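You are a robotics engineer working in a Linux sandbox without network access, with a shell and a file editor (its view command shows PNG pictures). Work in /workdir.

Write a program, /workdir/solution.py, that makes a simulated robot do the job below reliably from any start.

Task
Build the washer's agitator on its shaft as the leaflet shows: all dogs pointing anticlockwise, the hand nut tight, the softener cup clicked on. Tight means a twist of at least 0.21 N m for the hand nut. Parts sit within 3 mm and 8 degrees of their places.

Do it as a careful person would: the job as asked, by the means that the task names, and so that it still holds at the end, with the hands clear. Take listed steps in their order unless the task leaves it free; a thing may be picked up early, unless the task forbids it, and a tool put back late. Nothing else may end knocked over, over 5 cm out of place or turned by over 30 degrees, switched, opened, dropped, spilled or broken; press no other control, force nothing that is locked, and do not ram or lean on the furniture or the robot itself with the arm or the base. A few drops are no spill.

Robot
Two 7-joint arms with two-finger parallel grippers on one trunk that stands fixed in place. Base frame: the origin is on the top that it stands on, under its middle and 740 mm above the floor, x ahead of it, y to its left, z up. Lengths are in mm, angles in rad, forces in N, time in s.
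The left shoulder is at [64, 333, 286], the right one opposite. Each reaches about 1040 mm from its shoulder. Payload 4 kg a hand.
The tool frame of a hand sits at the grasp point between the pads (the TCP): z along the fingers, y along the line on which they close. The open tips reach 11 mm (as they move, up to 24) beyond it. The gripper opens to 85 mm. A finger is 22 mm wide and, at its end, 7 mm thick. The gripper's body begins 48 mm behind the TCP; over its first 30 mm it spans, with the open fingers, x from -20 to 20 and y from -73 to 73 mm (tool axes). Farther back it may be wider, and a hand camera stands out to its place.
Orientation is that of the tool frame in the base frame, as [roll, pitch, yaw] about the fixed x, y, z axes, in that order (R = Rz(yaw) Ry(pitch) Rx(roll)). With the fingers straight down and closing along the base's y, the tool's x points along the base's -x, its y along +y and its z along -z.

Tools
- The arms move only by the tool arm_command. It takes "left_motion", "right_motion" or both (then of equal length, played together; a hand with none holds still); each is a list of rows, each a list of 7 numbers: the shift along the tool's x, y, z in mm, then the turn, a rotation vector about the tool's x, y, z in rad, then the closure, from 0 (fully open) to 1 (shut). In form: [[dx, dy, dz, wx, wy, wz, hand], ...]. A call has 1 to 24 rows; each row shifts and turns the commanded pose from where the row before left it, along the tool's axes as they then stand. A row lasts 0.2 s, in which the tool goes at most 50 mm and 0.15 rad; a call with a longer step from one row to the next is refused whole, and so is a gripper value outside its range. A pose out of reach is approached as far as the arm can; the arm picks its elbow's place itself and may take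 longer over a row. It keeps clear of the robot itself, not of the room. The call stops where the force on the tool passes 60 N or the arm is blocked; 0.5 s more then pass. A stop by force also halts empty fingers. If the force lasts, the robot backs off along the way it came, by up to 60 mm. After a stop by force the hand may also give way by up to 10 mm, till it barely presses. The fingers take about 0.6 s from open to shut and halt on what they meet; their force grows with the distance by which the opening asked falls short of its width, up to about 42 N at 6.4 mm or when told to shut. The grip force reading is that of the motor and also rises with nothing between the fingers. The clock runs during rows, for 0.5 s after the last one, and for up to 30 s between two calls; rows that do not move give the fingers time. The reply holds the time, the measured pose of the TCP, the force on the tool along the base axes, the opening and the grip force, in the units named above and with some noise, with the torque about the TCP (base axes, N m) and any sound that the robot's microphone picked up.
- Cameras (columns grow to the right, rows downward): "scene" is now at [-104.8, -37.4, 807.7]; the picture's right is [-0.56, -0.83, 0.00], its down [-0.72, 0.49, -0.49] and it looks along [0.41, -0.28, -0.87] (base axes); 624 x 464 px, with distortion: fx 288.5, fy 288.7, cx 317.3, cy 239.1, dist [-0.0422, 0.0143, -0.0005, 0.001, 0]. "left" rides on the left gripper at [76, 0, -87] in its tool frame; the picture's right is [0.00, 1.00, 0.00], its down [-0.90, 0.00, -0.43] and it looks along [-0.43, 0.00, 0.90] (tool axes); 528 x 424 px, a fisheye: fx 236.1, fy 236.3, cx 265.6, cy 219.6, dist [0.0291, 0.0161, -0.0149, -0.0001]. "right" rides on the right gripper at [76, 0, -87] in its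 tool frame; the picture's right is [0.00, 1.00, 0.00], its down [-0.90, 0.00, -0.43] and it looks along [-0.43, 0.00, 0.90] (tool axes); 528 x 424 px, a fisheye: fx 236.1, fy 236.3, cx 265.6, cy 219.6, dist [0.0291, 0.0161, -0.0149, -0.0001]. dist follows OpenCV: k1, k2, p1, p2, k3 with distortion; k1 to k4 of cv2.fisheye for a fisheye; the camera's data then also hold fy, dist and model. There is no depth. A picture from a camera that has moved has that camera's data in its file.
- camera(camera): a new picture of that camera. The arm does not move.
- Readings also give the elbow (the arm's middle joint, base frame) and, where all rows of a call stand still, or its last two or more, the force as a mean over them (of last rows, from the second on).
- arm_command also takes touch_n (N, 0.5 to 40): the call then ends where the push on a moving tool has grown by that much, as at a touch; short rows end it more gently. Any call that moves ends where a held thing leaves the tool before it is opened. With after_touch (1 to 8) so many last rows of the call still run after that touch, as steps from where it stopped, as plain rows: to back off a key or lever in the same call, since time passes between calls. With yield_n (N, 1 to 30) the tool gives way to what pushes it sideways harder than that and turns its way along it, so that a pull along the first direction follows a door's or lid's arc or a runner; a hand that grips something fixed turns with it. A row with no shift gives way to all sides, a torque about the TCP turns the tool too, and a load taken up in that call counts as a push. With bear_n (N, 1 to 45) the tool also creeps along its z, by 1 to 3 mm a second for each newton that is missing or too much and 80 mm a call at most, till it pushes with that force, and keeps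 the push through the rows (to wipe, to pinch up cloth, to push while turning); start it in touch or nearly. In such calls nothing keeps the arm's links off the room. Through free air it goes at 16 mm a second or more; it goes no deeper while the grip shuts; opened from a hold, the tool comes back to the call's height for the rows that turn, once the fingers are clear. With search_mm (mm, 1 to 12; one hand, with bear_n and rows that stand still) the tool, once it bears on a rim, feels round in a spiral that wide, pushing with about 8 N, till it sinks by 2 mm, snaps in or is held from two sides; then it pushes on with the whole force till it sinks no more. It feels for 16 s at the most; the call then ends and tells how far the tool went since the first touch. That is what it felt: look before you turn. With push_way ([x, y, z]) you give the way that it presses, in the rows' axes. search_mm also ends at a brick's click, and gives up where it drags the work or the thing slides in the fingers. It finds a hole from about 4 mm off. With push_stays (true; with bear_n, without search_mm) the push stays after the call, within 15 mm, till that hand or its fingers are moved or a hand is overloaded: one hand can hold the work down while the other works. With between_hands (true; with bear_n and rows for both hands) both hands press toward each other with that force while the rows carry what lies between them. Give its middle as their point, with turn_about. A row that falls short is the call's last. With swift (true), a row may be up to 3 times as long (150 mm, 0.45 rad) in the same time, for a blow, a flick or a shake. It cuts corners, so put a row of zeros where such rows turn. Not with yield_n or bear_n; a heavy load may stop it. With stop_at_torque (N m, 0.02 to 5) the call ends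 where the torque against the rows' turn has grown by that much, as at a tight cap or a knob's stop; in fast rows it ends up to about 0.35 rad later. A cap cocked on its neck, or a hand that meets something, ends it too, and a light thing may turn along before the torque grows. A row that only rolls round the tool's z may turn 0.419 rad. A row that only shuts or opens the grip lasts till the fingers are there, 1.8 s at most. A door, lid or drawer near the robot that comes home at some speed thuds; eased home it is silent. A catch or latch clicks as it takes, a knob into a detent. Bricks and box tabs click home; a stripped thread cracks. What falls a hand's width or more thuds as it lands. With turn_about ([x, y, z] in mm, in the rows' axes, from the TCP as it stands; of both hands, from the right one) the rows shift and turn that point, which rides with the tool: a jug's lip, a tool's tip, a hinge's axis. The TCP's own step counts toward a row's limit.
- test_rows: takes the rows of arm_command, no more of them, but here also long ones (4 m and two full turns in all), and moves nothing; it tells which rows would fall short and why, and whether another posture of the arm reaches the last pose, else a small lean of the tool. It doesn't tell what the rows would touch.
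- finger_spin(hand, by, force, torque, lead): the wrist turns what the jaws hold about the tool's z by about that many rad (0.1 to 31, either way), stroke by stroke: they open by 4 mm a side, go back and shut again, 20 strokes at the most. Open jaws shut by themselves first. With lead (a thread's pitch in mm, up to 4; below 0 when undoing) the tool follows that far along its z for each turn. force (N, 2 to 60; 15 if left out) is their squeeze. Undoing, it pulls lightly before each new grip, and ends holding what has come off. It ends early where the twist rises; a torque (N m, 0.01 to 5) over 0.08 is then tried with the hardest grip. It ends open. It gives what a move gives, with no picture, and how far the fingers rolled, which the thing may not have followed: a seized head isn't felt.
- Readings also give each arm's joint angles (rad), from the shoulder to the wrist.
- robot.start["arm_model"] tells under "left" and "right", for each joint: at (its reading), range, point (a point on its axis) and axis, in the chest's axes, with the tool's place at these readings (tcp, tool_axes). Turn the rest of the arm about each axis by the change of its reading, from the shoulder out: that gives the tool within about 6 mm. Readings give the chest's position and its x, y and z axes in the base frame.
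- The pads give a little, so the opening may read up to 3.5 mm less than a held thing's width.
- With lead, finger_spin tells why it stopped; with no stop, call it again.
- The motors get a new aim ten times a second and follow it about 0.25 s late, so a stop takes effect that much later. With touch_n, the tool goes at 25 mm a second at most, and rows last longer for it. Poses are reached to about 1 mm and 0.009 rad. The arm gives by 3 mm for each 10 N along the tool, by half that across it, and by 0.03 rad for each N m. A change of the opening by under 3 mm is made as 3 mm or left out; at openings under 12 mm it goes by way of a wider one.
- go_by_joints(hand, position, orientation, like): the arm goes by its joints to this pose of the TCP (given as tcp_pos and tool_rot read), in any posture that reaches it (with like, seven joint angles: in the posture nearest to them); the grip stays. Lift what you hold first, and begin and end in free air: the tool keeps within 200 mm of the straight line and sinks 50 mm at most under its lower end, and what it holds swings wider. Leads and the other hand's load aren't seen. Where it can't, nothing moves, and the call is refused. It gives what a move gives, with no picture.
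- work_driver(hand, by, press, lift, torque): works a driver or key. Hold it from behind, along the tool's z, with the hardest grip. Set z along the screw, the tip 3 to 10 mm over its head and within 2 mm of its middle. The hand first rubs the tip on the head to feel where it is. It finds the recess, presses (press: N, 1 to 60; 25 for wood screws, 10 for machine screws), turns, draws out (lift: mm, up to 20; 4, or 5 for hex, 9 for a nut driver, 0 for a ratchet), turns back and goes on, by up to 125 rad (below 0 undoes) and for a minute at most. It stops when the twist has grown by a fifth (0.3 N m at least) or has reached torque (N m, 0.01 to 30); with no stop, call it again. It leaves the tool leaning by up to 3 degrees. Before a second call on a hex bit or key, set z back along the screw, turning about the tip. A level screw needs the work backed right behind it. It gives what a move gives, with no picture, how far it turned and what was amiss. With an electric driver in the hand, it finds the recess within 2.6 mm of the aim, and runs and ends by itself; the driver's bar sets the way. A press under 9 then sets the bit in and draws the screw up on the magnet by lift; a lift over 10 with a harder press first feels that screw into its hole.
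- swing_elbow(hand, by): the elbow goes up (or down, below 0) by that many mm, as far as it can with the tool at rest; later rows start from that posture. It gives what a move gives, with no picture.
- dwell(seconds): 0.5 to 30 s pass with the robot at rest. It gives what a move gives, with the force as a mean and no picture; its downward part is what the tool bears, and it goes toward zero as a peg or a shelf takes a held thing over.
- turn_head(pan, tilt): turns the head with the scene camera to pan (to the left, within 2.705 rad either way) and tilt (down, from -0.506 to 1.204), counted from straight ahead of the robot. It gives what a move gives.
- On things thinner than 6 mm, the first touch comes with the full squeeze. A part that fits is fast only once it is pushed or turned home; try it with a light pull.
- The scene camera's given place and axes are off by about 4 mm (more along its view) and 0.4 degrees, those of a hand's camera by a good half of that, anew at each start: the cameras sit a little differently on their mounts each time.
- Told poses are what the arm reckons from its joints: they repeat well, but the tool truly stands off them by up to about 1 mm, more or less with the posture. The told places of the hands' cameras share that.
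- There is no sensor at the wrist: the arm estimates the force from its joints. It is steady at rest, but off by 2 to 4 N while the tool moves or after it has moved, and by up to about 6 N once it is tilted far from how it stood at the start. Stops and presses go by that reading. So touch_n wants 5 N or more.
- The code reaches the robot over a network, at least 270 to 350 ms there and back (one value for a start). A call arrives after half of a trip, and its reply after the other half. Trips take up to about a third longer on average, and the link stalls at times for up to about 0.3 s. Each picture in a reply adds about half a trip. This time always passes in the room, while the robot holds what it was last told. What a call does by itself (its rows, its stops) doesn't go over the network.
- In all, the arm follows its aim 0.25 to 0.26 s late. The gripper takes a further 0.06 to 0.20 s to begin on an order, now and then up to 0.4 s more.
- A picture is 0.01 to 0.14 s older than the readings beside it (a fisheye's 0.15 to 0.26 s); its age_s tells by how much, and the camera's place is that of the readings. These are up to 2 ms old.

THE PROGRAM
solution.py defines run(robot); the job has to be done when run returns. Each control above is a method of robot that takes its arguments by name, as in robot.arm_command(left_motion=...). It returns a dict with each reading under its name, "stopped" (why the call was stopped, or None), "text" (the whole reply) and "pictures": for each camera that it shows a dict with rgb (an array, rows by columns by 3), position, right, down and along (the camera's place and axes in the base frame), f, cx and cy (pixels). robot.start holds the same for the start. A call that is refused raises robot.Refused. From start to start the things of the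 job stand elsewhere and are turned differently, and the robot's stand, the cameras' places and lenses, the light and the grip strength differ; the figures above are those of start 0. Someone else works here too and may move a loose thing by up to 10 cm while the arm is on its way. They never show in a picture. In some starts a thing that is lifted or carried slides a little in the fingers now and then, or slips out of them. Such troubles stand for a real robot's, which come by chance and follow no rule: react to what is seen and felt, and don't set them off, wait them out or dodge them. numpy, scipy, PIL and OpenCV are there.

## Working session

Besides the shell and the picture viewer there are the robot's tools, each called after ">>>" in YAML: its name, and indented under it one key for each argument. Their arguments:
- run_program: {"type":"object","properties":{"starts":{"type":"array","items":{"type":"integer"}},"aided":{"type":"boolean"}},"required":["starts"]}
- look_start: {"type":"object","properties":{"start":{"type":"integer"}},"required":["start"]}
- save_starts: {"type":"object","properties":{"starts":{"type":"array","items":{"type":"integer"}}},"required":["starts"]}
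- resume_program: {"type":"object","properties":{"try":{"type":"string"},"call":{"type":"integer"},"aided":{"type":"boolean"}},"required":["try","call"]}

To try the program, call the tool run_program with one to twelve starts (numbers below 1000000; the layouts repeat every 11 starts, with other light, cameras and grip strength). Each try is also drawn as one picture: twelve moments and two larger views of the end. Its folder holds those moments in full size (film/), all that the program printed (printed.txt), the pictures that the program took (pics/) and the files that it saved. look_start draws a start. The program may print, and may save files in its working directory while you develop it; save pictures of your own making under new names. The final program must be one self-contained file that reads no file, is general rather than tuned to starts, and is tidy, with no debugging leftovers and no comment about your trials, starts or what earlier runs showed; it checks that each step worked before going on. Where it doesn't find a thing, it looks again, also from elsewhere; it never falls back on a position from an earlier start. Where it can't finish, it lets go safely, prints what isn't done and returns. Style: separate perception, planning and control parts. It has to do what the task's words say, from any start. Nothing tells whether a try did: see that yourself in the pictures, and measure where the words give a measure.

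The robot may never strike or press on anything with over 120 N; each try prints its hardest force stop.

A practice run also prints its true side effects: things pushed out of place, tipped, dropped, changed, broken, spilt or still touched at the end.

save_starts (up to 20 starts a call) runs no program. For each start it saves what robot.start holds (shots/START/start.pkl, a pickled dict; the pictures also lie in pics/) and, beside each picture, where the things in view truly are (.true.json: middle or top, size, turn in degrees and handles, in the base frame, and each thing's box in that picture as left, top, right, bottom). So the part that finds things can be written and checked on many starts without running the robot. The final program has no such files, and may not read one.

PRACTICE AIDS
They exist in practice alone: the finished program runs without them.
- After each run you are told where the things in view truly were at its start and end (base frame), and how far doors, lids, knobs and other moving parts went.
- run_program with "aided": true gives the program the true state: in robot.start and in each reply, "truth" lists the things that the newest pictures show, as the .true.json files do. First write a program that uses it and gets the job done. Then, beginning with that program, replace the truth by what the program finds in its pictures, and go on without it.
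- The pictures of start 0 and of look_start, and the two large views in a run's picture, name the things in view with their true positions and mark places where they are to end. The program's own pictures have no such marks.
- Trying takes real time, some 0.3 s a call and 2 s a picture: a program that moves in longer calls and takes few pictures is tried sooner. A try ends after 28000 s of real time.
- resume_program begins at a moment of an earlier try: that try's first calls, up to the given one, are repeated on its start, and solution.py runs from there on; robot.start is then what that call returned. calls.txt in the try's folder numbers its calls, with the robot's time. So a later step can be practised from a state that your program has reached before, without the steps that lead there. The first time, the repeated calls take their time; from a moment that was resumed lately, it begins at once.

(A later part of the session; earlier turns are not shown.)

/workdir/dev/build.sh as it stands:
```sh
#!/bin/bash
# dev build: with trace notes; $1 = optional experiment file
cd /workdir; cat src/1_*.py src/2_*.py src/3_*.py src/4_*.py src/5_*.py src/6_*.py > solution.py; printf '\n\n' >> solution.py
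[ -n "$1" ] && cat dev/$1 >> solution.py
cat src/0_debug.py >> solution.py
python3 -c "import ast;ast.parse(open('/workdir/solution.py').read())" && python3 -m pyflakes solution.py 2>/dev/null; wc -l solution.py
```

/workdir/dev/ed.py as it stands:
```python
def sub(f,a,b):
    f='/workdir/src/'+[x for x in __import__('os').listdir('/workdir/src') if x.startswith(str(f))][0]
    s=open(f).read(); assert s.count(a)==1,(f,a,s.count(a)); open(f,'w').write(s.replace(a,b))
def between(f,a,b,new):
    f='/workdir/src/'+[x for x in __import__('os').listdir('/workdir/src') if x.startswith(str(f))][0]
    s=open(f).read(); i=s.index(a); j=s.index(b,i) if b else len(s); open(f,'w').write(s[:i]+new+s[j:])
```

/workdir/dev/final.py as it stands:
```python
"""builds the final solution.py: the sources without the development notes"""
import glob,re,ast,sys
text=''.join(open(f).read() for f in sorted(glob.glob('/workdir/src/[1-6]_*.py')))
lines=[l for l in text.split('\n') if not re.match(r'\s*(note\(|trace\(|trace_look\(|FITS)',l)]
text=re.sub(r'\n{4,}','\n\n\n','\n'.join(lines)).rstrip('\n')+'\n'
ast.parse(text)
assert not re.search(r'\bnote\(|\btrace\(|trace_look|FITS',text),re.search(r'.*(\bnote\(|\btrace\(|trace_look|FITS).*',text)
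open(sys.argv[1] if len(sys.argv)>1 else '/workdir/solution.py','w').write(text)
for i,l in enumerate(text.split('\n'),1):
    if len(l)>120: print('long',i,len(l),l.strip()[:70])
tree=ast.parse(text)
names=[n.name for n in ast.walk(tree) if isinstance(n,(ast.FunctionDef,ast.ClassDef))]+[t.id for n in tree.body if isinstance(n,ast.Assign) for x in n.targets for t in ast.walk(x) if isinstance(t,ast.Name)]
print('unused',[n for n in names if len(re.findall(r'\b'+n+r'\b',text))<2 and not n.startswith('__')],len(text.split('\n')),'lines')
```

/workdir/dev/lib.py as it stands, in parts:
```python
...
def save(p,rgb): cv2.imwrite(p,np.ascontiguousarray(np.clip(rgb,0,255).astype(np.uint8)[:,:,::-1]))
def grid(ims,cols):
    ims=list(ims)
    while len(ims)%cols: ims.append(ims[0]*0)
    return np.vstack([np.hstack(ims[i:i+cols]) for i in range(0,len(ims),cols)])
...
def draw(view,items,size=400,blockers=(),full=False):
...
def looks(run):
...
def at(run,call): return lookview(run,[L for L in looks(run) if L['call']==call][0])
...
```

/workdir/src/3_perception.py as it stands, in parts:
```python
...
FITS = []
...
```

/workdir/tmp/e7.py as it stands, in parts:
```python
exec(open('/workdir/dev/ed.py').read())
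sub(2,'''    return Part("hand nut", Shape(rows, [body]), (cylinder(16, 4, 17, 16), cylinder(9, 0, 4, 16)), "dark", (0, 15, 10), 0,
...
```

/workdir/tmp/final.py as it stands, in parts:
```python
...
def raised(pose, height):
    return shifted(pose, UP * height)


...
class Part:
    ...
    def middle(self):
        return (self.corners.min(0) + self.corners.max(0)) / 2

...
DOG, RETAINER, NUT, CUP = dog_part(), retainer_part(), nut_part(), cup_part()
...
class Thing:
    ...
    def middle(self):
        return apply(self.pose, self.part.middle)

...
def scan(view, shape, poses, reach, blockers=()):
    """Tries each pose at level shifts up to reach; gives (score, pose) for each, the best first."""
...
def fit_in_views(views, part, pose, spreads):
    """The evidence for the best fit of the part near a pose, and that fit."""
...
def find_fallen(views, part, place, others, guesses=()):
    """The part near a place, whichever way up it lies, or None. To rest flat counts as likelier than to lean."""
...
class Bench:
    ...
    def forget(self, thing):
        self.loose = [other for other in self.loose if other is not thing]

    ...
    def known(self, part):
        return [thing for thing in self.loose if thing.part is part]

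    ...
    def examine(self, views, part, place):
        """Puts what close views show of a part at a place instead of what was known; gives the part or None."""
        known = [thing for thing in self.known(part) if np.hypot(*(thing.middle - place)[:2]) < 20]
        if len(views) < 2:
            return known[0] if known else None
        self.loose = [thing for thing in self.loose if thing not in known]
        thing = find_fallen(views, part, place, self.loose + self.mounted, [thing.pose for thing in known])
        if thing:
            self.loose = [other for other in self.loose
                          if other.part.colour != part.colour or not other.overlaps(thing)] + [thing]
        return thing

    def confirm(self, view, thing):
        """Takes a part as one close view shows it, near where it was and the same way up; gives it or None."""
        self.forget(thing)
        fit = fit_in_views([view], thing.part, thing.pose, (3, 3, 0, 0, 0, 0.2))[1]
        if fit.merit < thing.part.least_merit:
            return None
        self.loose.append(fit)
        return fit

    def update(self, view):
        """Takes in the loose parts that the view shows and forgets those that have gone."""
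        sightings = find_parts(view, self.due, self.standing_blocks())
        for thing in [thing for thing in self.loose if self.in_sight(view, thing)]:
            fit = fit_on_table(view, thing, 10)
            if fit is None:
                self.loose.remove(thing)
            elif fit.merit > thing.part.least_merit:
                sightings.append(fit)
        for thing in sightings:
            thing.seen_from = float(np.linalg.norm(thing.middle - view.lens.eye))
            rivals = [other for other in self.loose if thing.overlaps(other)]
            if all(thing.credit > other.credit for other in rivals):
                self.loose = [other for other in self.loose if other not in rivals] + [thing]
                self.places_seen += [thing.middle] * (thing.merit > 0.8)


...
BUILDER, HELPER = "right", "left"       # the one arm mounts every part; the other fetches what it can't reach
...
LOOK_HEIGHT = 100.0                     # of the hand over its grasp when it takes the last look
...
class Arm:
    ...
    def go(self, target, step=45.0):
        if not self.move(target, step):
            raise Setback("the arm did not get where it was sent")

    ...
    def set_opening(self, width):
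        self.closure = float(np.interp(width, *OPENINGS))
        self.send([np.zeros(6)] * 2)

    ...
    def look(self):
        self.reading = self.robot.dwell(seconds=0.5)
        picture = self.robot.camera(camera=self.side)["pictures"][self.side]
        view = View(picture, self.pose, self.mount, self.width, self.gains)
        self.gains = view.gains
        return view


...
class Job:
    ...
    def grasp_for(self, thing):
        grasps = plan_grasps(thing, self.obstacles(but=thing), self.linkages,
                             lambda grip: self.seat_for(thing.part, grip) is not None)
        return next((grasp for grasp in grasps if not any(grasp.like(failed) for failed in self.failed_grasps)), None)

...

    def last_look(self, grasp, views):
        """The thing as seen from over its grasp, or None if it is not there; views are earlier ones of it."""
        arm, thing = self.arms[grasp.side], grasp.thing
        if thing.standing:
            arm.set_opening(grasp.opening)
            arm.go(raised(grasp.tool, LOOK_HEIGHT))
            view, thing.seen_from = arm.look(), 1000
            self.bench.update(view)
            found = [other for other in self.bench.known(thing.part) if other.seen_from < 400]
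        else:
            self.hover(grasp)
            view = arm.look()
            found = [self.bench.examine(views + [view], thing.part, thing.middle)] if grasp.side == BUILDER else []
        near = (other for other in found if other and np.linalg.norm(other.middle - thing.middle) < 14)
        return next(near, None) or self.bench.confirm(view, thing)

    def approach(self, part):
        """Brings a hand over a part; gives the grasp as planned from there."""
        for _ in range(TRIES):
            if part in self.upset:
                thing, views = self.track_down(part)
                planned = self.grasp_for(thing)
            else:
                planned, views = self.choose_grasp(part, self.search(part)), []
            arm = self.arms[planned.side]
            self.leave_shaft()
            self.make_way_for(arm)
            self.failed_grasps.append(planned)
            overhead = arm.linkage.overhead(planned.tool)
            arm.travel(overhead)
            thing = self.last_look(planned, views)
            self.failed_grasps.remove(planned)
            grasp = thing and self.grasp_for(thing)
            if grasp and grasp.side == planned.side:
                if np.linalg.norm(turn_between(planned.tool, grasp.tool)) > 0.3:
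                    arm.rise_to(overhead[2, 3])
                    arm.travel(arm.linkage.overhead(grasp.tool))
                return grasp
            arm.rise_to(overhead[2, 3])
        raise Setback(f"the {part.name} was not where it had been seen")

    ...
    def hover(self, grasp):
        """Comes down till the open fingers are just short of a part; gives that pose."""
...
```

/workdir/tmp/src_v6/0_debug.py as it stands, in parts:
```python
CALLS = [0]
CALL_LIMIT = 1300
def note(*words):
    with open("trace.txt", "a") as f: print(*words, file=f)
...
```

>>> run_program:
  starts: [67,66,68,69,72]

```text
start 67: the program ran to its end; ended at 1216 s after 549 calls; force stops 0; side effects: none; picture: runs/047_start67/film.png
truly, at the start (base frame, mm): vaned base middle [187.0, -560.0, 83.0], turned 75.0 degrees; thrust ring middle [404.0, -223.0, 4.0], turned 0.0 degrees; spiral auger middle [136.0, 12.0, 47.0], turned 93.0 degrees; drive cam middle [366.0, -56.0, 12.0], turned -138.0 degrees; agitator dog middle [388.0, 173.0, 9.0], turned -22.0 degrees; agitator dog middle [234.0, -29.0, 9.0], turned 180.0 degrees; agitator dog middle [318.0, 114.0, 9.0], turned -21.0 degrees; agitator dog middle [430.0, -154.0, 9.0], turned 163.0 degrees; dog retainer middle [379.0, -556.0, 8.0], turned 21.0 degrees; hand nut middle [379.0, 95.0, 9.0], turned -67.0 degrees; softener cup middle [201.0, 236.0, 48.0], turned -74.0 degrees
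truly, at the end (base frame, mm): vaned base middle [200.0, -250.0, 95.0], turned 179.0 degrees; thrust ring middle [200.0, -250.0, 93.0], turned 15.0 degrees; spiral auger middle [200.0, -250.0, 144.0], turned 48.0 degrees; drive cam middle [199.0, -250.0, 189.0], turned 180.0 degrees; agitator dog middle [231.0, -242.0, 192.0], turned 0.0 degrees; agitator dog middle [167.0, -257.0, 192.0], turned 179.0 degrees; agitator dog middle [207.0, -281.0, 192.0], turned -90.0 degrees; agitator dog middle [192.0, -218.0, 192.0], turned 90.0 degrees; dog retainer middle [199.0, -250.0, 209.0], turned 78.0 degrees; hand nut middle [200.0, -250.0, 226.0], turned -129.0 degrees; softener cup middle [200.0, -250.0, 232.0], turned -119.0 degrees
The agitator is built.
calls 549

start 66: the program ran to its end; ended at 1272 s after 569 calls; force stops 0; side effects: none; picture: runs/047_start66/film.png
truly, at the start (base frame, mm): vaned base middle [171.0, -612.0, 83.0], turned 70.0 degrees; thrust ring middle [323.0, -410.0, 4.0], turned 33.0 degrees; spiral auger middle [165.0, -35.0, 47.0], turned 94.0 degrees; drive cam middle [321.0, -46.0, 12.0], turned 97.0 degrees; agitator dog middle [68.0, 118.0, 9.0], turned 15.0 degrees; agitator dog middle [386.0, -222.0, 9.0], turned -106.0 degrees; agitator dog middle [311.0, 223.0, 9.0], turned 51.0 degrees; agitator dog middle [416.0, -110.0, 9.0], turned -92.0 degrees; dog retainer middle [378.0, -551.0, 8.0], turned -159.0 degrees; hand nut middle [401.0, -276.0, 9.0], turned -53.0 degrees; softener cup middle [417.0, 99.0, 48.0], turned 148.0 degrees
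truly, at the end (base frame, mm): vaned base middle [200.0, -250.0, 95.0], turned -180.0 degrees; thrust ring middle [200.0, -250.0, 93.0], turned 103.0 degrees; spiral auger middle [201.0, -250.0, 144.0], turned 65.0 degrees; drive cam middle [201.0, -251.0, 189.0], turned 90.0 degrees; agitator dog middle [169.0, -258.0, 192.0], turned -180.0 degrees; agitator dog middle [194.0, -219.0, 192.0], turned 89.0 degrees; agitator dog middle [208.0, -281.0, 192.0], turned -89.0 degrees; agitator dog middle [232.0, -244.0, 192.0], turned 0.0 degrees; dog retainer middle [199.0, -250.0, 209.0], turned -103.0 degrees; hand nut middle [200.0, -250.0, 226.0], turned -70.0 degrees; softener cup middle [201.0, -250.0, 232.0], turned 133.0 degrees
The agitator is built.
calls 569

start 68: the program ran to its end; ended at 1353 s after 603 calls; force stops 0; side effects: none; picture: runs/047_start68/film.png
truly, at the start (base frame, mm): vaned base middle [196.0, -531.0, 83.0], turned -179.0 degrees; thrust ring middle [377.0, -250.0, 4.0], turned 72.0 degrees; spiral auger middle [242.0, 17.0, 47.0], turned 91.0 degrees; drive cam middle [407.0, -9.0, 12.0], turned 87.0 degrees; agitator dog middle [390.0, -125.0, 9.0], turned -91.0 degrees; agitator dog middle [317.0, -77.0, 9.0], turned 88.0 degrees; agitator dog middle [25.0, -208.0, 9.0], turned 118.0 degrees; agitator dog middle [358.0, 93.0, 9.0], turned 139.0 degrees; dog retainer middle [367.0, -479.0, 8.0], turned -154.0 degrees; hand nut middle [410.0, -346.0, 9.0], turned -134.0 degrees; softener cup middle [140.0, 195.0, 48.0], turned 142.0 degrees
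truly, at the end (base frame, mm): vaned base middle [200.0, -250.0, 95.0], turned -91.0 degrees; spiral auger middle [200.0, -250.0, 144.0], turned 61.0 degrees; drive cam middle [199.0, -250.0, 189.0], turned 90.0 degrees; agitator dog middle [207.0, -282.0, 192.0], turned -91.0 degrees; agitator dog middle [192.0, -219.0, 192.0], turned 90.0 degrees; agitator dog middle [231.0, -243.0, 192.0], turned 0.0 degrees; dog retainer middle [200.0, -250.0, 209.0], turned -95.0 degrees; softener cup middle [200.0, -250.0, 232.0], turned 98.0 degrees
The agitator is built.
calls 603

start 69: the program ran to its end; ended at 1271 s after 585 calls; force stops 0; side effects: none; picture: runs/047_start69/film.png
truly, at the start (base frame, mm): vaned base middle [165.0, -663.0, 83.0], turned 125.0 degrees; thrust ring middle [410.0, -284.0, 4.0], turned 130.0 degrees; spiral auger middle [143.0, -9.0, 47.0], turned 75.0 degrees; drive cam middle [375.0, -30.0, 12.0], turned -21.0 degrees; agitator dog middle [420.0, 94.0, 9.0], turned -39.0 degrees; agitator dog middle [341.0, 123.0, 9.0], turned 106.0 degrees; agitator dog middle [249.0, -42.0, 9.0], turned 9.0 degrees; agitator dog middle [392.0, 185.0, 9.0], turned -180.0 degrees; dog retainer middle [387.0, -425.0, 8.0], turned 17.0 degrees; hand nut middle [390.0, -169.0, 9.0], turned -172.0 degrees; softener cup middle [8.0, 138.0, 48.0], turned 0.0 degrees
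truly, at the end (base frame, mm): vaned base middle [200.0, -250.0, 95.0], turned -93.0 degrees; thrust ring middle [200.0, -250.0, 93.0], turned 143.0 degrees; spiral auger middle [200.0, -250.0, 144.0], turned 30.0 degrees; drive cam middle [200.0, -250.0, 189.0], turned -1.0 degrees; agitator dog middle [232.0, -244.0, 192.0], turned 0.0 degrees; agitator dog middle [169.0, -256.0, 192.0], turned -179.0 degrees; agitator dog middle [207.0, -281.0, 192.0], turned -85.0 degrees; agitator dog middle [193.0, -219.0, 192.0], turned 92.0 degrees; dog retainer middle [199.0, -250.0, 209.0], turned 62.0 degrees; hand nut middle [200.0, -250.0, 226.0], turned 151.0 degrees; softener cup middle [200.0, -250.0, 232.0], turned -61.0 degrees
The agitator is built.
calls 585

start 72: the program ran to its end; ended at 2764 s after 1300 calls; force stops 0; side effects: agitator nut is still touched; picture: runs/047_start72/film.png
truly, at the start (base frame, mm): vaned base middle [197.0, -617.0, 83.0], turned -38.0 degrees; thrust ring middle [399.0, -327.0, 4.0], turned 79.0 degrees; spiral auger middle [60.0, 146.0, 47.0], turned 24.0 degrees; drive cam middle [312.0, -41.0, 12.0], turned -152.0 degrees; agitator dog middle [393.0, -179.0, 9.0], turned -138.0 degrees; agitator dog middle [406.0, -39.0, 9.0], turned -32.0 degrees; agitator dog middle [379.0, -224.0, 9.0], turned 121.0 degrees; agitator dog middle [318.0, 133.0, 9.0], turned -94.0 degrees; dog retainer middle [406.0, -446.0, 8.0], turned -12.0 degrees; hand nut middle [82.0, -74.0, 9.0], turned -141.0 degrees; softener cup middle [221.0, 105.0, 48.0], turned -10.0 degrees
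truly, at the end (base frame, mm): vaned base middle [200.0, -250.0, 95.0], turned 89.0 degrees; spiral auger middle [200.0, -249.0, 144.0], turned -37.0 degrees; drive cam middle [200.0, -251.0, 189.0], turned 180.0 degrees; agitator dog middle [232.0, -243.0, 192.0], turned -1.0 degrees; agitator dog middle [168.0, -258.0, 192.0], turned 176.0 degrees; dog retainer middle [199.0, -250.0, 210.0], turned 32.0 degrees; hand nut middle [201.0, -249.0, 244.0], turned -115.0 degrees; softener cup middle [221.0, 105.0, 48.0], turned -10.0 degrees; leaflet middle [-138.0, -404.0, 133.0], turned 85.0 degrees
Trying again: the part slipped out of the fingers.
Trying again: the part slipped out of the fingers.
Trying again: the part slipped out of the fingers.
Trying again: the part slipped out of the fingers.
Trying again: the dog was not where it had been seen.
Trying again: the part slipped out of the fingers.
DEV LIMIT
calls 1302
```

```bash
cd /workdir; grep -v '^carry\|^searched\|^map' runs/047_start72/trace.txt | awk '/^    /{if($1=="look")c=$2;else c=$1;next}{print c": "$0}' | cut -c1-190
```

```text
11: plate [ 204.1 -250.3]
39: calibration [ 0.65  1.06 -0.45] [ 200.07 -250.22] -0.06 0.84
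39: examined vaned base [197.0, -617.0, 82.0] 0 (array([ 196.6, -616.6,   82.5]), array([0., 0., 1.]), 1.0, [])
39: approach vaned base right [ 196.6 -616.6  174.3] -60 0 43 0.1 True
54: grip vaned base [  0.     0.18 173.7 ] -113.2 0.82 moved [0.66 0.01]
59: recheck None
67: lowered vaned base [-0.8  0.7 -0.2] 11.8 True
71: confirm vaned base 1 (array([-1.1,  0.3,  2.2]), -6.6, 0.84, 180)
91: examined thrust ring [399.0, -327.0, 4.0] 3 (array([ 398.4, -327.5,    4. ]), array([-0.,  0.,  1.]), np.float64(0.95), [262])
91: approach thrust ring right [ 398.4 -327.5   21.8] 0 0 57 0.0 True
104: grip thrust ring [ 0.21  0.16 22.2 ] 0.0 0.75 moved [-0.12  0.04]
109: recheck None
114: lowered thrust ring [ 0.  -0.1 74.6] 163.6 True
118: confirm thrust ring 1 (array([-0.2,  0. , -0.3]), 0.0, 0.97, 30)
138: examined auger [59.0, 147.0, 47.0] 3 (array([ 60.2, 146.2,  47. ]), array([0., 0., 1.]), np.float64(0.95), [297])
138: approach auger right [ 15.5 146.2 100.4] 90 0 4.5 0.1 True
151: grip auger [-0.89 45.63 99.43] 89.8 0.83 moved [ 0.89 -0.92]
156: recheck None
159: lowered auger [-0.2 -0.3  0.3] 97.3 True
163: confirm auger 1 (array([-0.4,  1.4,  1.3]), 0.0, 0.92, -60)
183: examined drive cam [310.0, -37.0, 12.0] 3 (array([312.1, -40.9,  12.2]), array([ 0., -0.,  1.]), np.float64(0.67), [147])
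183: approach drive cam right [312.1 -40.9  37.7] 45 0 24 0.1 True
196: grip drive cam [-0.2  -0.17 37.8 ] 16.2 0.59 moved [-0.26  0.11]
200: recheck (array([ 0.4, -0. ,  5.3]), array([-0. ,  0. , -1.5]))
207: lowered drive cam [0.  0.1 1.2] 178.2 False
211: confirm drive cam 1 (array([0.1, 0.1, 1.2]), -0.1, 0.84, 0)
231: examined dog [378.0, -223.0, 9.0] 3 (array([ 378.8, -224.7,    9. ]), array([ 0., -0.,  1.]), np.float64(0.71), [137])
231: approach dog right [ 385.  -220.9   34.5] 31 0 13 0.2 True
244: grip dog [-5.20e-01  1.00e-02  3.49e+01] -89.5 1.0 moved [-0.49 -0.52]
245: SETBACK the part slipped out of the fingers
268: examined dog [384.0, -221.0, 0.0] 3 (array([ 382.7, -226.1,    4.7]), array([ 0.97, -0.25,  0.  ]), np.float64(0.57), [117])
268: approach dog right [ 383.4 -233.3   23.7] -82 10 27.5 49.7 False
275: close-up [(array([ 382.9, -226. ,    4.7]), array([ 0.97, -0.25,  0.  ]), np.float64(0.62))] [(151, [1.0, -0.3, 0.0]), (92, [-1.0, -0.0, -0.2])]
282: set down [229. -40.  21.] [-67, 13]
284: lean at 100.0
310: examined dog [318.0, 133.0, 9.0] 3 (array([318. , 132.3,   9. ]), array([-0.,  0.,  1.]), np.float64(0.79), [144])
310: approach dog right [310.7 132.8  34.5] -4 0 13 1.2 True
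324: grip dog [-0.24  0.09 35.3 ] 89.9 0.94 moved [-0.18  0.01]
329: recheck None
331: lowered dog [ 0.   0.2 -0.6] 182.4 True
335: confirm dog 1 (array([0.2, 0.1, 0.1]), -0.2, 1.0, -90)
355: examined dog [393.0, -179.0, 9.0] 3 (array([ 392.7, -179.3,    9. ]), array([-0., -0.,  1.]), np.float64(0.79), [157])
355: approach dog right [ 387.8 -173.9   34.5] -48 0 13 1.3 True
368: grip dog [-0.28  0.11 35.1 ] 89.5 0.81 moved [-0.57  0.28]
370: SETBACK the part slipped out of the fingers
393: examined dog [363.0, -186.0, 0.0] 3 (array([ 393.6, -167.3,    4.7]), array([ 0.97, -0.25, -0.  ]), np.float64(0.96), [193])
393: approach dog right [ 400.3 -164.7   23.7] 23 10 27.5 48.0 False
401: close-up [(array([ 393.6, -167.4,    4.7]), array([ 0.97, -0.25,  0.  ]), np.float64(0.98))] [(257, [1.0, -0.3, 0.0]), (189, [-1.0, -0.2, 0.0])]
408: set down [ 288. -518.   22.] [-67, 13]
409: SETBACK the part slipped out of the fingers
432: examined dog [301.0, -429.0, 0.0] 3 (array([ 304. , -403.1,    4.7]), array([ 0.97, -0.25, -0.  ]), np.float64(0.75), [100])
432: approach dog right [ 306.9 -410.7   22.8] -70 0 18 72.0 False
439: close-up [(array([ 304.2, -402.9,    4.7]), array([ 0.97, -0.25, -0.  ]), np.float64(0.66))] [(179, [1.0, -0.3, -0.0]), (133, [-1.0, -0.2, -0.0])]
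446: set down [275. -53.  24.] [0, 0]
471: examined dog [406.0, -40.0, 9.0] 3 (array([405.5, -38.8,   9. ]), array([-0., -0.,  1.]), np.float64(0.94), [174])
471: approach dog right [401.7 -45.   34.5] 58 0 13 0.3 True
484: grip dog [-0.45 -0.07 34.8 ] 89.5 0.76 moved [-0.2  -0.33]
489: recheck None
491: lowered dog [ 0.7  0.  -0.1] 182.9 True
495: confirm dog 1 (array([-0.6,  0.1, -0.1]), -0.6, 1.0, 0)
515: examined dog [212.0, -41.0, 9.0] 3 (array([213.6, -39.9,   9. ]), array([ 0., -0.,  1.]), np.float64(0.88), [164])
515: approach dog right [215.3 -46.9  34.5] 103 0 13 0.7 True
530: grip dog [ 3.0e-02 -1.2e-01  3.5e+01] 89.2 0.69 moved [-0.09 -0.1 ]
532: SETBACK the part slipped out of the fingers
555: examined dog [233.0, -80.0, 0.0] 3 (array([ 224.5, -107.6,    7.3]), array([ 0.92, -0.26, -0.29]), np.float64(0.76), [120])
555: approach dog right [ 224.1 -103.7   23.8] 91 0 18 70.2 False
564: close-up [(array([ 224. , -107.9,    7.9]), array([-0.99, -0.06,  0.16]), np.float64(0.85))] [(151, [-1.0, -0.1, 0.2]), (151, [1.0, -0.3, -0.0])]
571: set down [265. -26.  25.] [-67, 121]
572: lean at 100.0
598: examined dog [250.0, -20.0, 14.0] 3 (array([240.2,  -8.1,   4.7]), array([ 0.97, -0.25,  0.  ]), np.float64(0.92), [153])
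598: approach dog left [236.6 -14.4  23.7] -117 10 27.5 56.9 False
607: close-up [] [(153, [1.0, -0.3, 0.0]), (128, [-1.0, -0.1, -0.1])]
607: confirmed? [238.3  -9.    4.7] 0.48
607: not there [('retainer', [405.0, -447.0], 1.0), ('softener cup', [222.0, 105.0], 0.92), ('hand nut', [82.0, -74.0], 1.0)]
633: examined dog [239.0, -8.0, 9.0] 3 (array([240.1,  -8.2,   4.7]), array([ 0.97, -0.25, -0.  ]), np.float64(0.94), [158])
633: approach dog left [236.7 -14.5  23.7] -116 10 27.5 56.9 False
642: close-up [] [(158, [1.0, -0.3, -0.0]), (125, [-1.0, -0.2, -0.0])]
642: confirmed? [239.   -9.    4.7] 0.5
642: not there [('retainer', [405.0, -447.0], 1.0), ('softener cup', [222.0, 105.0], 0.92), ('hand nut', [82.0, -74.0], 1.0), ('dog', [269.0, -59.0], 0.61)]
663: examined dog [269.0, -59.0, 9.0] 3 (array([240.1,  -7.6,   4.7]), array([ 0.97, -0.25, -0.  ]), np.float64(0.88), [164])
663: approach dog left [236.6 -14.   23.7] -116 10 27.5 56.9 False
672: close-up [] [(164, [1.0, -0.3, -0.0]), (127, [-1.0, -0.2, 0.0])]
672: confirmed? [238.8  -8.9   4.7] 0.49
672: not there [('retainer', [405.0, -447.0], 1.0), ('softener cup', [222.0, 105.0], 0.92), ('hand nut', [82.0, -74.0], 1.0)]
698: examined dog [240.0, -9.0, 9.0] 3 (array([240.2,  -7.9,   4.7]), array([ 0.97, -0.25,  0.  ]), np.float64(0.95), [157])
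698: approach dog left [236.7 -14.2  23.7] -117 10 27.5 56.9 False
707: close-up [] [(157, [1.0, -0.3, 0.0]), (130, [-1.0, -0.2, -0.0])]
707: confirmed? [238.5  -8.8   4.7] 0.49
707: not there [('retainer', [405.0, -447.0], 1.0), ('softener cup', [222.0, 105.0], 0.92), ('hand nut', [82.0, -74.0], 1.0)]
733: examined dog [239.0, -8.0, 9.0] 3 (array([240.3,  -8.2,   4.7]), array([ 0.97, -0.25, -0.  ]), np.float64(0.84), [164])
733: approach dog left [236.8 -14.6  23.7] -117 10 27.5 56.9 False
743: close-up [] [(164, [1.0, -0.3, -0.0]), (132, [-1.0, -0.2, -0.0])]
743: confirmed? [238.5  -8.6   4.7] 0.46
743: not there [('retainer', [405.0, -447.0], 1.0), ('softener cup', [222.0, 105.0], 0.92), ('hand nut', [82.0, -74.0], 1.0), ('dog', [269.0, -59.0], 0.65)]
764: examined dog [269.0, -59.0, 9.0] 3 (array([239.8,  -7.7,   4.7]), array([ 0.97, -0.25,  0.  ]), np.float64(0.89), [157])
764: approach dog left [236.3 -14.   23.7] -117 10 27.5 56.9 False
773: close-up [] [(157, [1.0, -0.3, 0.0]), (122, [-1.0, -0.2, -0.0])]
773: confirmed? [238.5  -8.6   4.7] 0.49
773: not there [('retainer', [405.0, -447.0], 1.0), ('softener cup', [222.0, 105.0], 0.92), ('hand nut', [82.0, -74.0], 1.0)]
774: SETBACK the dog was not where it had been seen
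799: examined dog [239.0, -8.0, 9.0] 3 (array([240.2,  -8.1,   4.7]), array([ 0.97, -0.25, -0.  ]), np.float64(0.88), [165])
799: approach dog left [236.7 -14.5  23.7] -116 10 27.5 56.9 False
808: close-up [] [(165, [1.0, -0.3, -0.0]), (136, [-1.0, -0.2, 0.0])]
808: confirmed? [238.5  -9.    4.7] 0.5
808: not there [('retainer', [405.0, -447.0], 1.0), ('softener cup', [222.0, 105.0], 0.92), ('hand nut', [82.0, -74.0], 1.0), ('dog', [269.0, -59.0], 0.62)]
829: examined dog [269.0, -59.0, 9.0] 3 (array([269.8, -59.9,   7.4]), array([-1.  , -0.01,  0.05]), np.float64(0.57), [82])
829: approach dog right [266.6 -57.4  22.6] 141 0 27.5 48.2 False
839: close-up [(array([269.7, -60.2,   7. ]), array([-0.98, -0.04,  0.22]), np.float64(0.76))] [(98, [-1.0, -0.0, 0.2])]
846: set down [223.  -4.  21.] [-67, 10]
847: lean at 140.0
873: examined dog [210.0, 0.0, 9.0] 3 (array([240.4,  -8.1,   4.7]), array([ 0.97, -0.25, -0.  ]), np.float64(0.91), [162])
873: approach dog left [236.9 -14.5  23.7] -117 10 27.5 56.9 False
882: close-up [] [(162, [1.0, -0.3, -0.0]), (130, [-1.0, -0.2, -0.0])]
882: confirmed? [238.7  -9.2   4.7] 0.52
882: not there [('retainer', [405.0, -447.0], 1.0), ('softener cup', [222.0, 105.0], 0.92), ('hand nut', [82.0, -74.0], 1.0)]
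908: examined dog [215.0, -2.0, 9.0] 3 (array([214.3,  -2. ,   9. ]), array([-0., -0., -1.]), np.float64(0.6), [120])
908: approach dog right [220.5  -6.4  23.7] -34 10 27.5 74.0 False
915: close-up [(array([214.3,  -1.8,   9. ]), array([ 0.,  0., -1.]), np.float64(0.79))] [(174, [0.0, 0.0, -1.0])]
923: set down [341. -49.  19.] [-67, 13]
925: lean at 140.0
951: examined dog [239.0, -9.0, 9.0] 3 (array([238.3, -15.8,   4.7]), array([ 0.97, -0.25, -0.  ]), np.float64(0.71), [134])
951: approach dog right [236.2 -22.7  23.7] -104 10 27.5 50.8 False
958: close-up [(array([238.3, -15.7,   4.7]), array([ 0.97, -0.25, -0.  ]), np.float64(0.74))] [(198, [1.0, -0.3, -0.0]), (99, [-1.0, -0.0, 0.2])]
965: set down [ 310. -479.   22.] [-67, 13]
966: SETBACK the part slipped out of the fingers
989: examined dog [352.0, -191.0, 0.0] 3 (array([ 378.3, -127.3,    4.7]), array([ 0.97, -0.25,  0.  ]), np.float64(0.74), [116])
989: approach dog right [ 371.1 -126.6   23.7] 177 10 27.5 50.5 False
996: close-up [(array([ 378.3, -127.6,    4.7]), array([ 0.97, -0.25, -0.  ]), np.float64(0.76))] [(168, [1.0, -0.3, -0.0]), (103, [-1.0, -0.1, 0.2])]
1004: set down [ 382. -134.   22.] [-67, 13]
1005: lean at 140.0
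1031: examined dog [328.0, -39.0, 5.0] 3 (array([328.6, -39.9,   4.7]), array([ 0.97, -0.25,  0.  ]), np.float64(0.75), [129])
1031: approach dog right [322.9 -35.4  23.7] 144 10 27.5 49.6 False
1038: close-up [(array([328.8, -39.9,   4.7]), array([ 0.97, -0.25, -0.  ]), np.float64(0.74))] [(176, [1.0, -0.3, -0.0]), (122, [-1.0, -0.2, -0.0])]
1045: set down [188. -24.  22.] [-67, 13]
1046: lean at 100.0
1072: examined dog [370.0, -120.0, 9.0] 3 (array([ 371.7, -122. ,    9. ]), array([-0.,  0.,  1.]), np.float64(0.86), [144])
1072: approach dog right [ 367.7 -128.1   34.5] 57 0 13 0.4 True
1085: grip dog [3.00e-02 1.00e-02 3.51e+01] 88.9 0.73 moved [-0.22 -0.05]
1090: recheck (array([-0.1,  0.3,  0.3]), array([ -0.,  -0., -10.]))
1098: lowered dog [-0.9  0.5 -1.1] 181.9 True
1102: confirm dog 1 (array([-0. , -1.2,  0.1]), -1.9, 1.0, 180)
1122: examined dog [171.0, -20.0, 9.0] 3 (array([172.7, -20.5,   9. ]), array([-0., -0.,  1.]), np.float64(0.91), [169])
1122: approach dog right [173.1 -27.8  34.5] -87 0 13 2.7 True
1135: grip dog [-0.47 -0.   35.  ] -90.7 0.9 moved [0.18 0.57]
1139: recheck None
1141: lowered dog [ 1.2  0.6 15. ] 198.0 False
1143: recheck None
1147: lowered dog [ 1.5  0.8 14.7] 197.7 False
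1156: lowered dog [ 0.1 -0.1 -0.3] 182.7 True
1160: confirm dog 1 (array([-0.1,  0.2,  0.1]), -0.0, 0.97, 90)
1165: confirm dog 1 (array([ 0.3, -0.4,  0.1]), 2.0, 1.0, -90)
1165: confirm dog 1 (array([ 0.3, -0.1,  0.9]), -1.0, 1.0, 0)
1165: confirm dog 1 (array([-0.1, -0.2, -0. ]), -4.2, 1.0, 180)
1165: confirm dog 1 (array([ 0.5,  0.4, -0.2]), 0.1, 1.0, 90)
1185: examined retainer [405.0, -447.0, 8.0] 3 (array([ 405.5, -445.4,    8. ]), array([-0., -0.,  1.]), np.float64(0.99), [171])
1185: approach retainer right [ 405.5 -445.4   29.7] -15 0 24 0.1 True
1198: grip retainer [-0.75 -0.29 29.  ] -15.3 0.9 moved [-0.28  0.73]
1203: recheck None
1208: lowered retainer [-0.2  0.3 14.4] 215.9 False
1210: recheck None
1215: confirm retainer 1 (array([-1.1,  0.1,  0.7]), 0.0, 0.66, 45)
1235: examined hand nut [82.0, -73.0, 8.0] 3 (array([ 82.2, -73.5,   8.5]), array([-0.,  0.,  1.]), np.float64(0.99), [178])
1235: approach hand nut left [ 82.2 -76.1  24.9] -90 10 31 50.8 False
1249: set down [173. -61.  25.] [10, 0]
1276: examined hand nut [170.0, -60.0, 8.0] 3 (array([167.8, -60.2,   8.5]), array([-0.,  0.,  1.]), np.float64(0.92), [185])
1276: approach hand nut right [167.8 -60.2  27.7] 75 0 31 0.1 True
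1289: grip hand nut [-7.30e-01 -2.00e-02  2.72e+01] 75.1 0.96 moved [-0.32 -0.59]
1294: recheck None
```

```bash
cd /workdir; grep -h 'examined \(vaned\|auger\|softener\)' runs/047_*/trace.txt | cut -c1-170; grep -h 'lowered retainer\|confirm retainer\|search_mm\|went since' runs/047_*/trace.txt | cut -c1-60,150-260
```

```text
examined vaned base [171.0, -613.0, 82.0] 0 (array([ 170.7, -612.5,   82.5]), array([0., 0., 1.]), 0.99, [])
examined auger [166.0, -35.0, 47.0] 3 (array([164.9, -35.5,  47. ]), array([ 0., -0.,  1.]), np.float64(0.85), [261])
examined softener cup [417.0, 101.0, 48.0] 3 (array([417.3,  98.6,  48.5]), array([-0., -0.,  1.]), np.float64(0.86), [366])
examined vaned base [186.0, -559.0, 82.0] 0 (array([ 185.6, -559.2,   82.5]), array([0., 0., 1.]), 1.0, [])
examined auger [137.0, 12.0, 47.0] 3 (array([136.2,  11.8,  47. ]), array([-0., -0.,  1.]), np.float64(0.98), [332])
examined softener cup [201.0, 236.0, 48.0] 3 (array([201. , 236.1,  48.5]), array([0., 0., 1.]), np.float64(0.88), [411])
examined vaned base [195.0, -531.0, 82.0] 0 (array([ 195.3, -530.7,   82.5]), array([0., 0., 1.]), 0.99, [])
examined auger [243.0, 16.0, 47.0] 3 (array([242.5,  16.8,  47. ]), array([-0.,  0.,  1.]), np.float64(0.95), [338])
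examined softener cup [140.0, 194.0, 48.0] 3 (array([140.2, 194.5,  48.5]), array([0., 0., 1.]), np.float64(0.85), [420])
examined vaned base [164.0, -664.0, 82.0] 0 (array([ 164.4, -664. ,   82.5]), array([0., 0., 1.]), 0.98, [])
examined auger [145.0, -8.0, 47.0] 3 (array([144.3,  -8.1,  47. ]), array([-0., -0.,  1.]), np.float64(0.96), [308])
examined softener cup [8.0, 139.0, 48.0] 3 (array([  8.3, 139.2,  48.5]), array([-0., -0.,  1.]), np.float64(0.84), [408])
examined vaned base [197.0, -617.0, 82.0] 0 (array([ 196.6, -616.6,   82.5]), array([0., 0., 1.]), 1.0, [])
examined auger [59.0, 147.0, 47.0] 3 (array([ 60.2, 146.2,  47. ]), array([0., 0., 1.]), np.float64(0.95), [297])
lowered retainer [-0.1 -0.1 14.1] 215.6 False
    451 r 885.7 [198.6, -249.9, 230.0] [3.133, -0.011, 0.516} the right tool went since the first touch: [-1.5, 0.6, 0.0] stopped in row 3 (right hand): it sank and bears 
confirm retainer 1 (array([-0.8,  0.2,  0.3]), 0.0, 0.67, 0)
lowered retainer [-0.2  0.1 14.1] 215.6 False
    434 r 839.7 [197.9, -251.0, 230.4] [3.131, -0.012, 0.517} the right tool went since the first touch: [-1.8, -0.7, -0.2] stopped in row 3 (right hand): it sank and bear
confirm retainer 1 (array([-0.8,  0.3,  1.4]), 0.0, 0.68, 60
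lowered retainer [ 0.1  0.3 14.3] 215.8 False
    488 r 972.7 [200.9, -249.7, 231.1] [3.141, -0.002, 0.52]the right tool went since the first touch: [-0.4, -0.3, -14.2] stopped in row 3 (right hand): it sank and bears
confirm retainer 1 (array([ 0. ,  0.1, -0.1]), 0.0, 0.66, -1
lowered retainer [ 0.   0.  14.3] 215.8 False
    482 r 897.7 [199.4, -250.3, 230.4] [3.133, -0.009, 0.521the right tool went since the first touch: [-1.7, -0.6, -14.4] stopped in row 3 (right hand): it sank and bears
confirm retainer 1 (array([-0.6, -0.6,  1. ]), 0.0, 0.69, 45
lowered retainer [-0.2  0.3 14.4] 215.9 False
    1211 r 2561.0 [199.1, -250.7, 230.5] [3.14, -0.005, 0.51} the right tool went since the first touch: [-1.6, -0.7, -14.3] stopped in row 3 (right hand): it sank and bea
confirm retainer 1 (array([-1.1,  0.1,  0.7]), 0.0, 0.66, 45
```

```bash
cd /workdir; cat > tmp/t72.py <<'E'
exec(open('/workdir/dev/lib.py').read())
run='047_start72'
LL=looks(run)
calls=[L['call'] for L in LL if 575<L['call']<=607]; print(calls,[L['side'] for L in LL if L['call'] in calls])
vs=[at(run,c) for c in calls]
t=find_fallen(vs[-4:-1],DOG,np.array([250,-20,14.]),[])
print(t.middle,t.merit)
v=vs[-1]
f=fit_in_views([v],DOG,t.pose,(3,3,0,0,0,.2))[1]
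s,p=scan(v,DOG.shape,[t.pose],7)[0]
g=fit_in_views([v],DOG,p,(3,3,0,0,0,.2))[1]
print(f.middle,f.merit,g.middle,g.merit)
save('/workdir/tmp/a.png',grid([draw(v,[(DOG.shape,t.pose)],450,full=True),draw(v,[(DOG.shape,t.pose)],450),draw(v,[(DOG.shape,f.pose)],450),draw(v,[(DOG.shape,g.pose)],450)],2))
E
python3 tmp/t72.py
```

```text
[585, 591, 597, 607] ['right', 'right', 'right', 'left']
[240.17704682  -8.05141878   4.70887525] 0.921875
[238.27773433  -9.0012949    4.70887525] 0.475 [235.33992391  -8.17685479   4.70887525] 0.925
```

View /workdir/tmp/a.png

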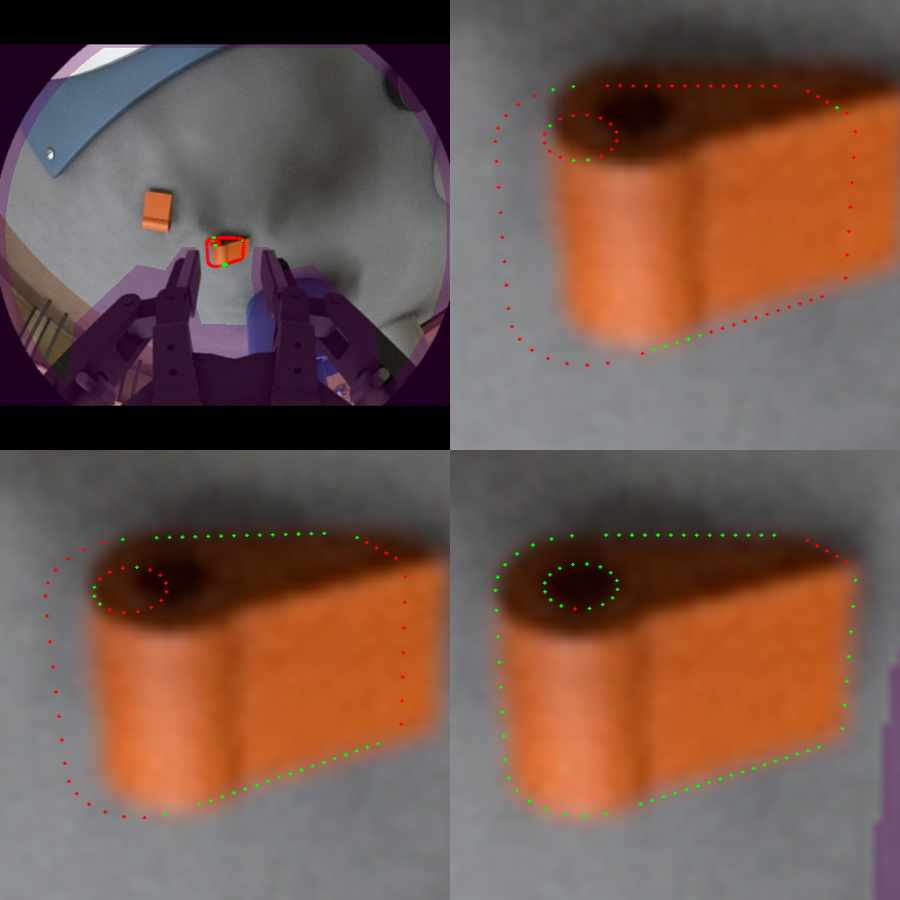

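```bash
cd /workdir; cat > tmp/e.py <<'E'
exec(open('/workdir/dev/ed.py').read())
between(3,"    def confirm(self","    def update(",'''    def confirm(self, view, thing, trusted):
        """A part that is seen near where it was and the same way up, or None. Only a trusted view corrects its pose."""
        self.forget(thing)
        for _, pose in scan(view, thing.part.shape, [thing.pose], 8):
            fit = fit_in_views([view], thing.part, pose, (3, 3, 0, 0, 0, 0.2))[1]
            note("confirmed?", fit.middle.round(1), round(fit.merit, 2), trusted)
            if fit.merit > thing.part.least_merit:
                self.loose.append(fit if trusted else thing)
                return self.loose[-1]
        return None

''')
between(6,"    def last_look(","    def approach(",'''    def last_look(self, grasp, views):
        """The thing as seen from over its grasp, or None if it is not there; views are the builder's close ones."""
        arm, thing = self.arms[grasp.side], grasp.thing
        if thing.standing:
            arm.set_opening(grasp.opening)
            arm.go(raised(grasp.tool, LOOK_HEIGHT))
        else:
            self.hover(grasp)
        view = arm.look()
        if views and grasp.side == HELPER:
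            return self.bench.confirm(view, thing, trusted=False)
        if thing.standing:
            thing.seen_from = 1000
            self.bench.update(view)
            found = [other for other in self.bench.known(thing.part) if other.seen_from < 400]
        else:
            found = [self.bench.examine(views + [view], thing.part, thing.middle)]
            note("close-up", [f and (f.middle.round(1), f.pose[2, :3].round(2), round(f.merit, 2)) for f in found], [(round(e), f.pose[2, :3].round(1).tolist()) for e, f in FITS[:1] + [f for f in FITS if f[1].pose[2, 0] * FITS[0][1].pose[2, 0] < -0.5][:1]])
        near = (other for other in found if other and np.linalg.norm(other.middle - thing.middle) < 14)
        return next(near, None) or self.bench.confirm(view, thing, trusted=True)

''')
sub(6,'''            self.failed_grasps.remove(planned)
            grasp = thing and self.grasp_for(thing)
''','''            if thing:
                self.failed_grasps.remove(planned)
            grasp = thing and self.grasp_for(thing)
''')
sub(0,"CALL_LIMIT = 1300","CALL_LIMIT = 2500")
E
python3 tmp/e.py; dev/build.sh; python3 dev/final.py tmp/final.py
```

```text
2044 solution.py
unused ['run'] 1990 lines
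```

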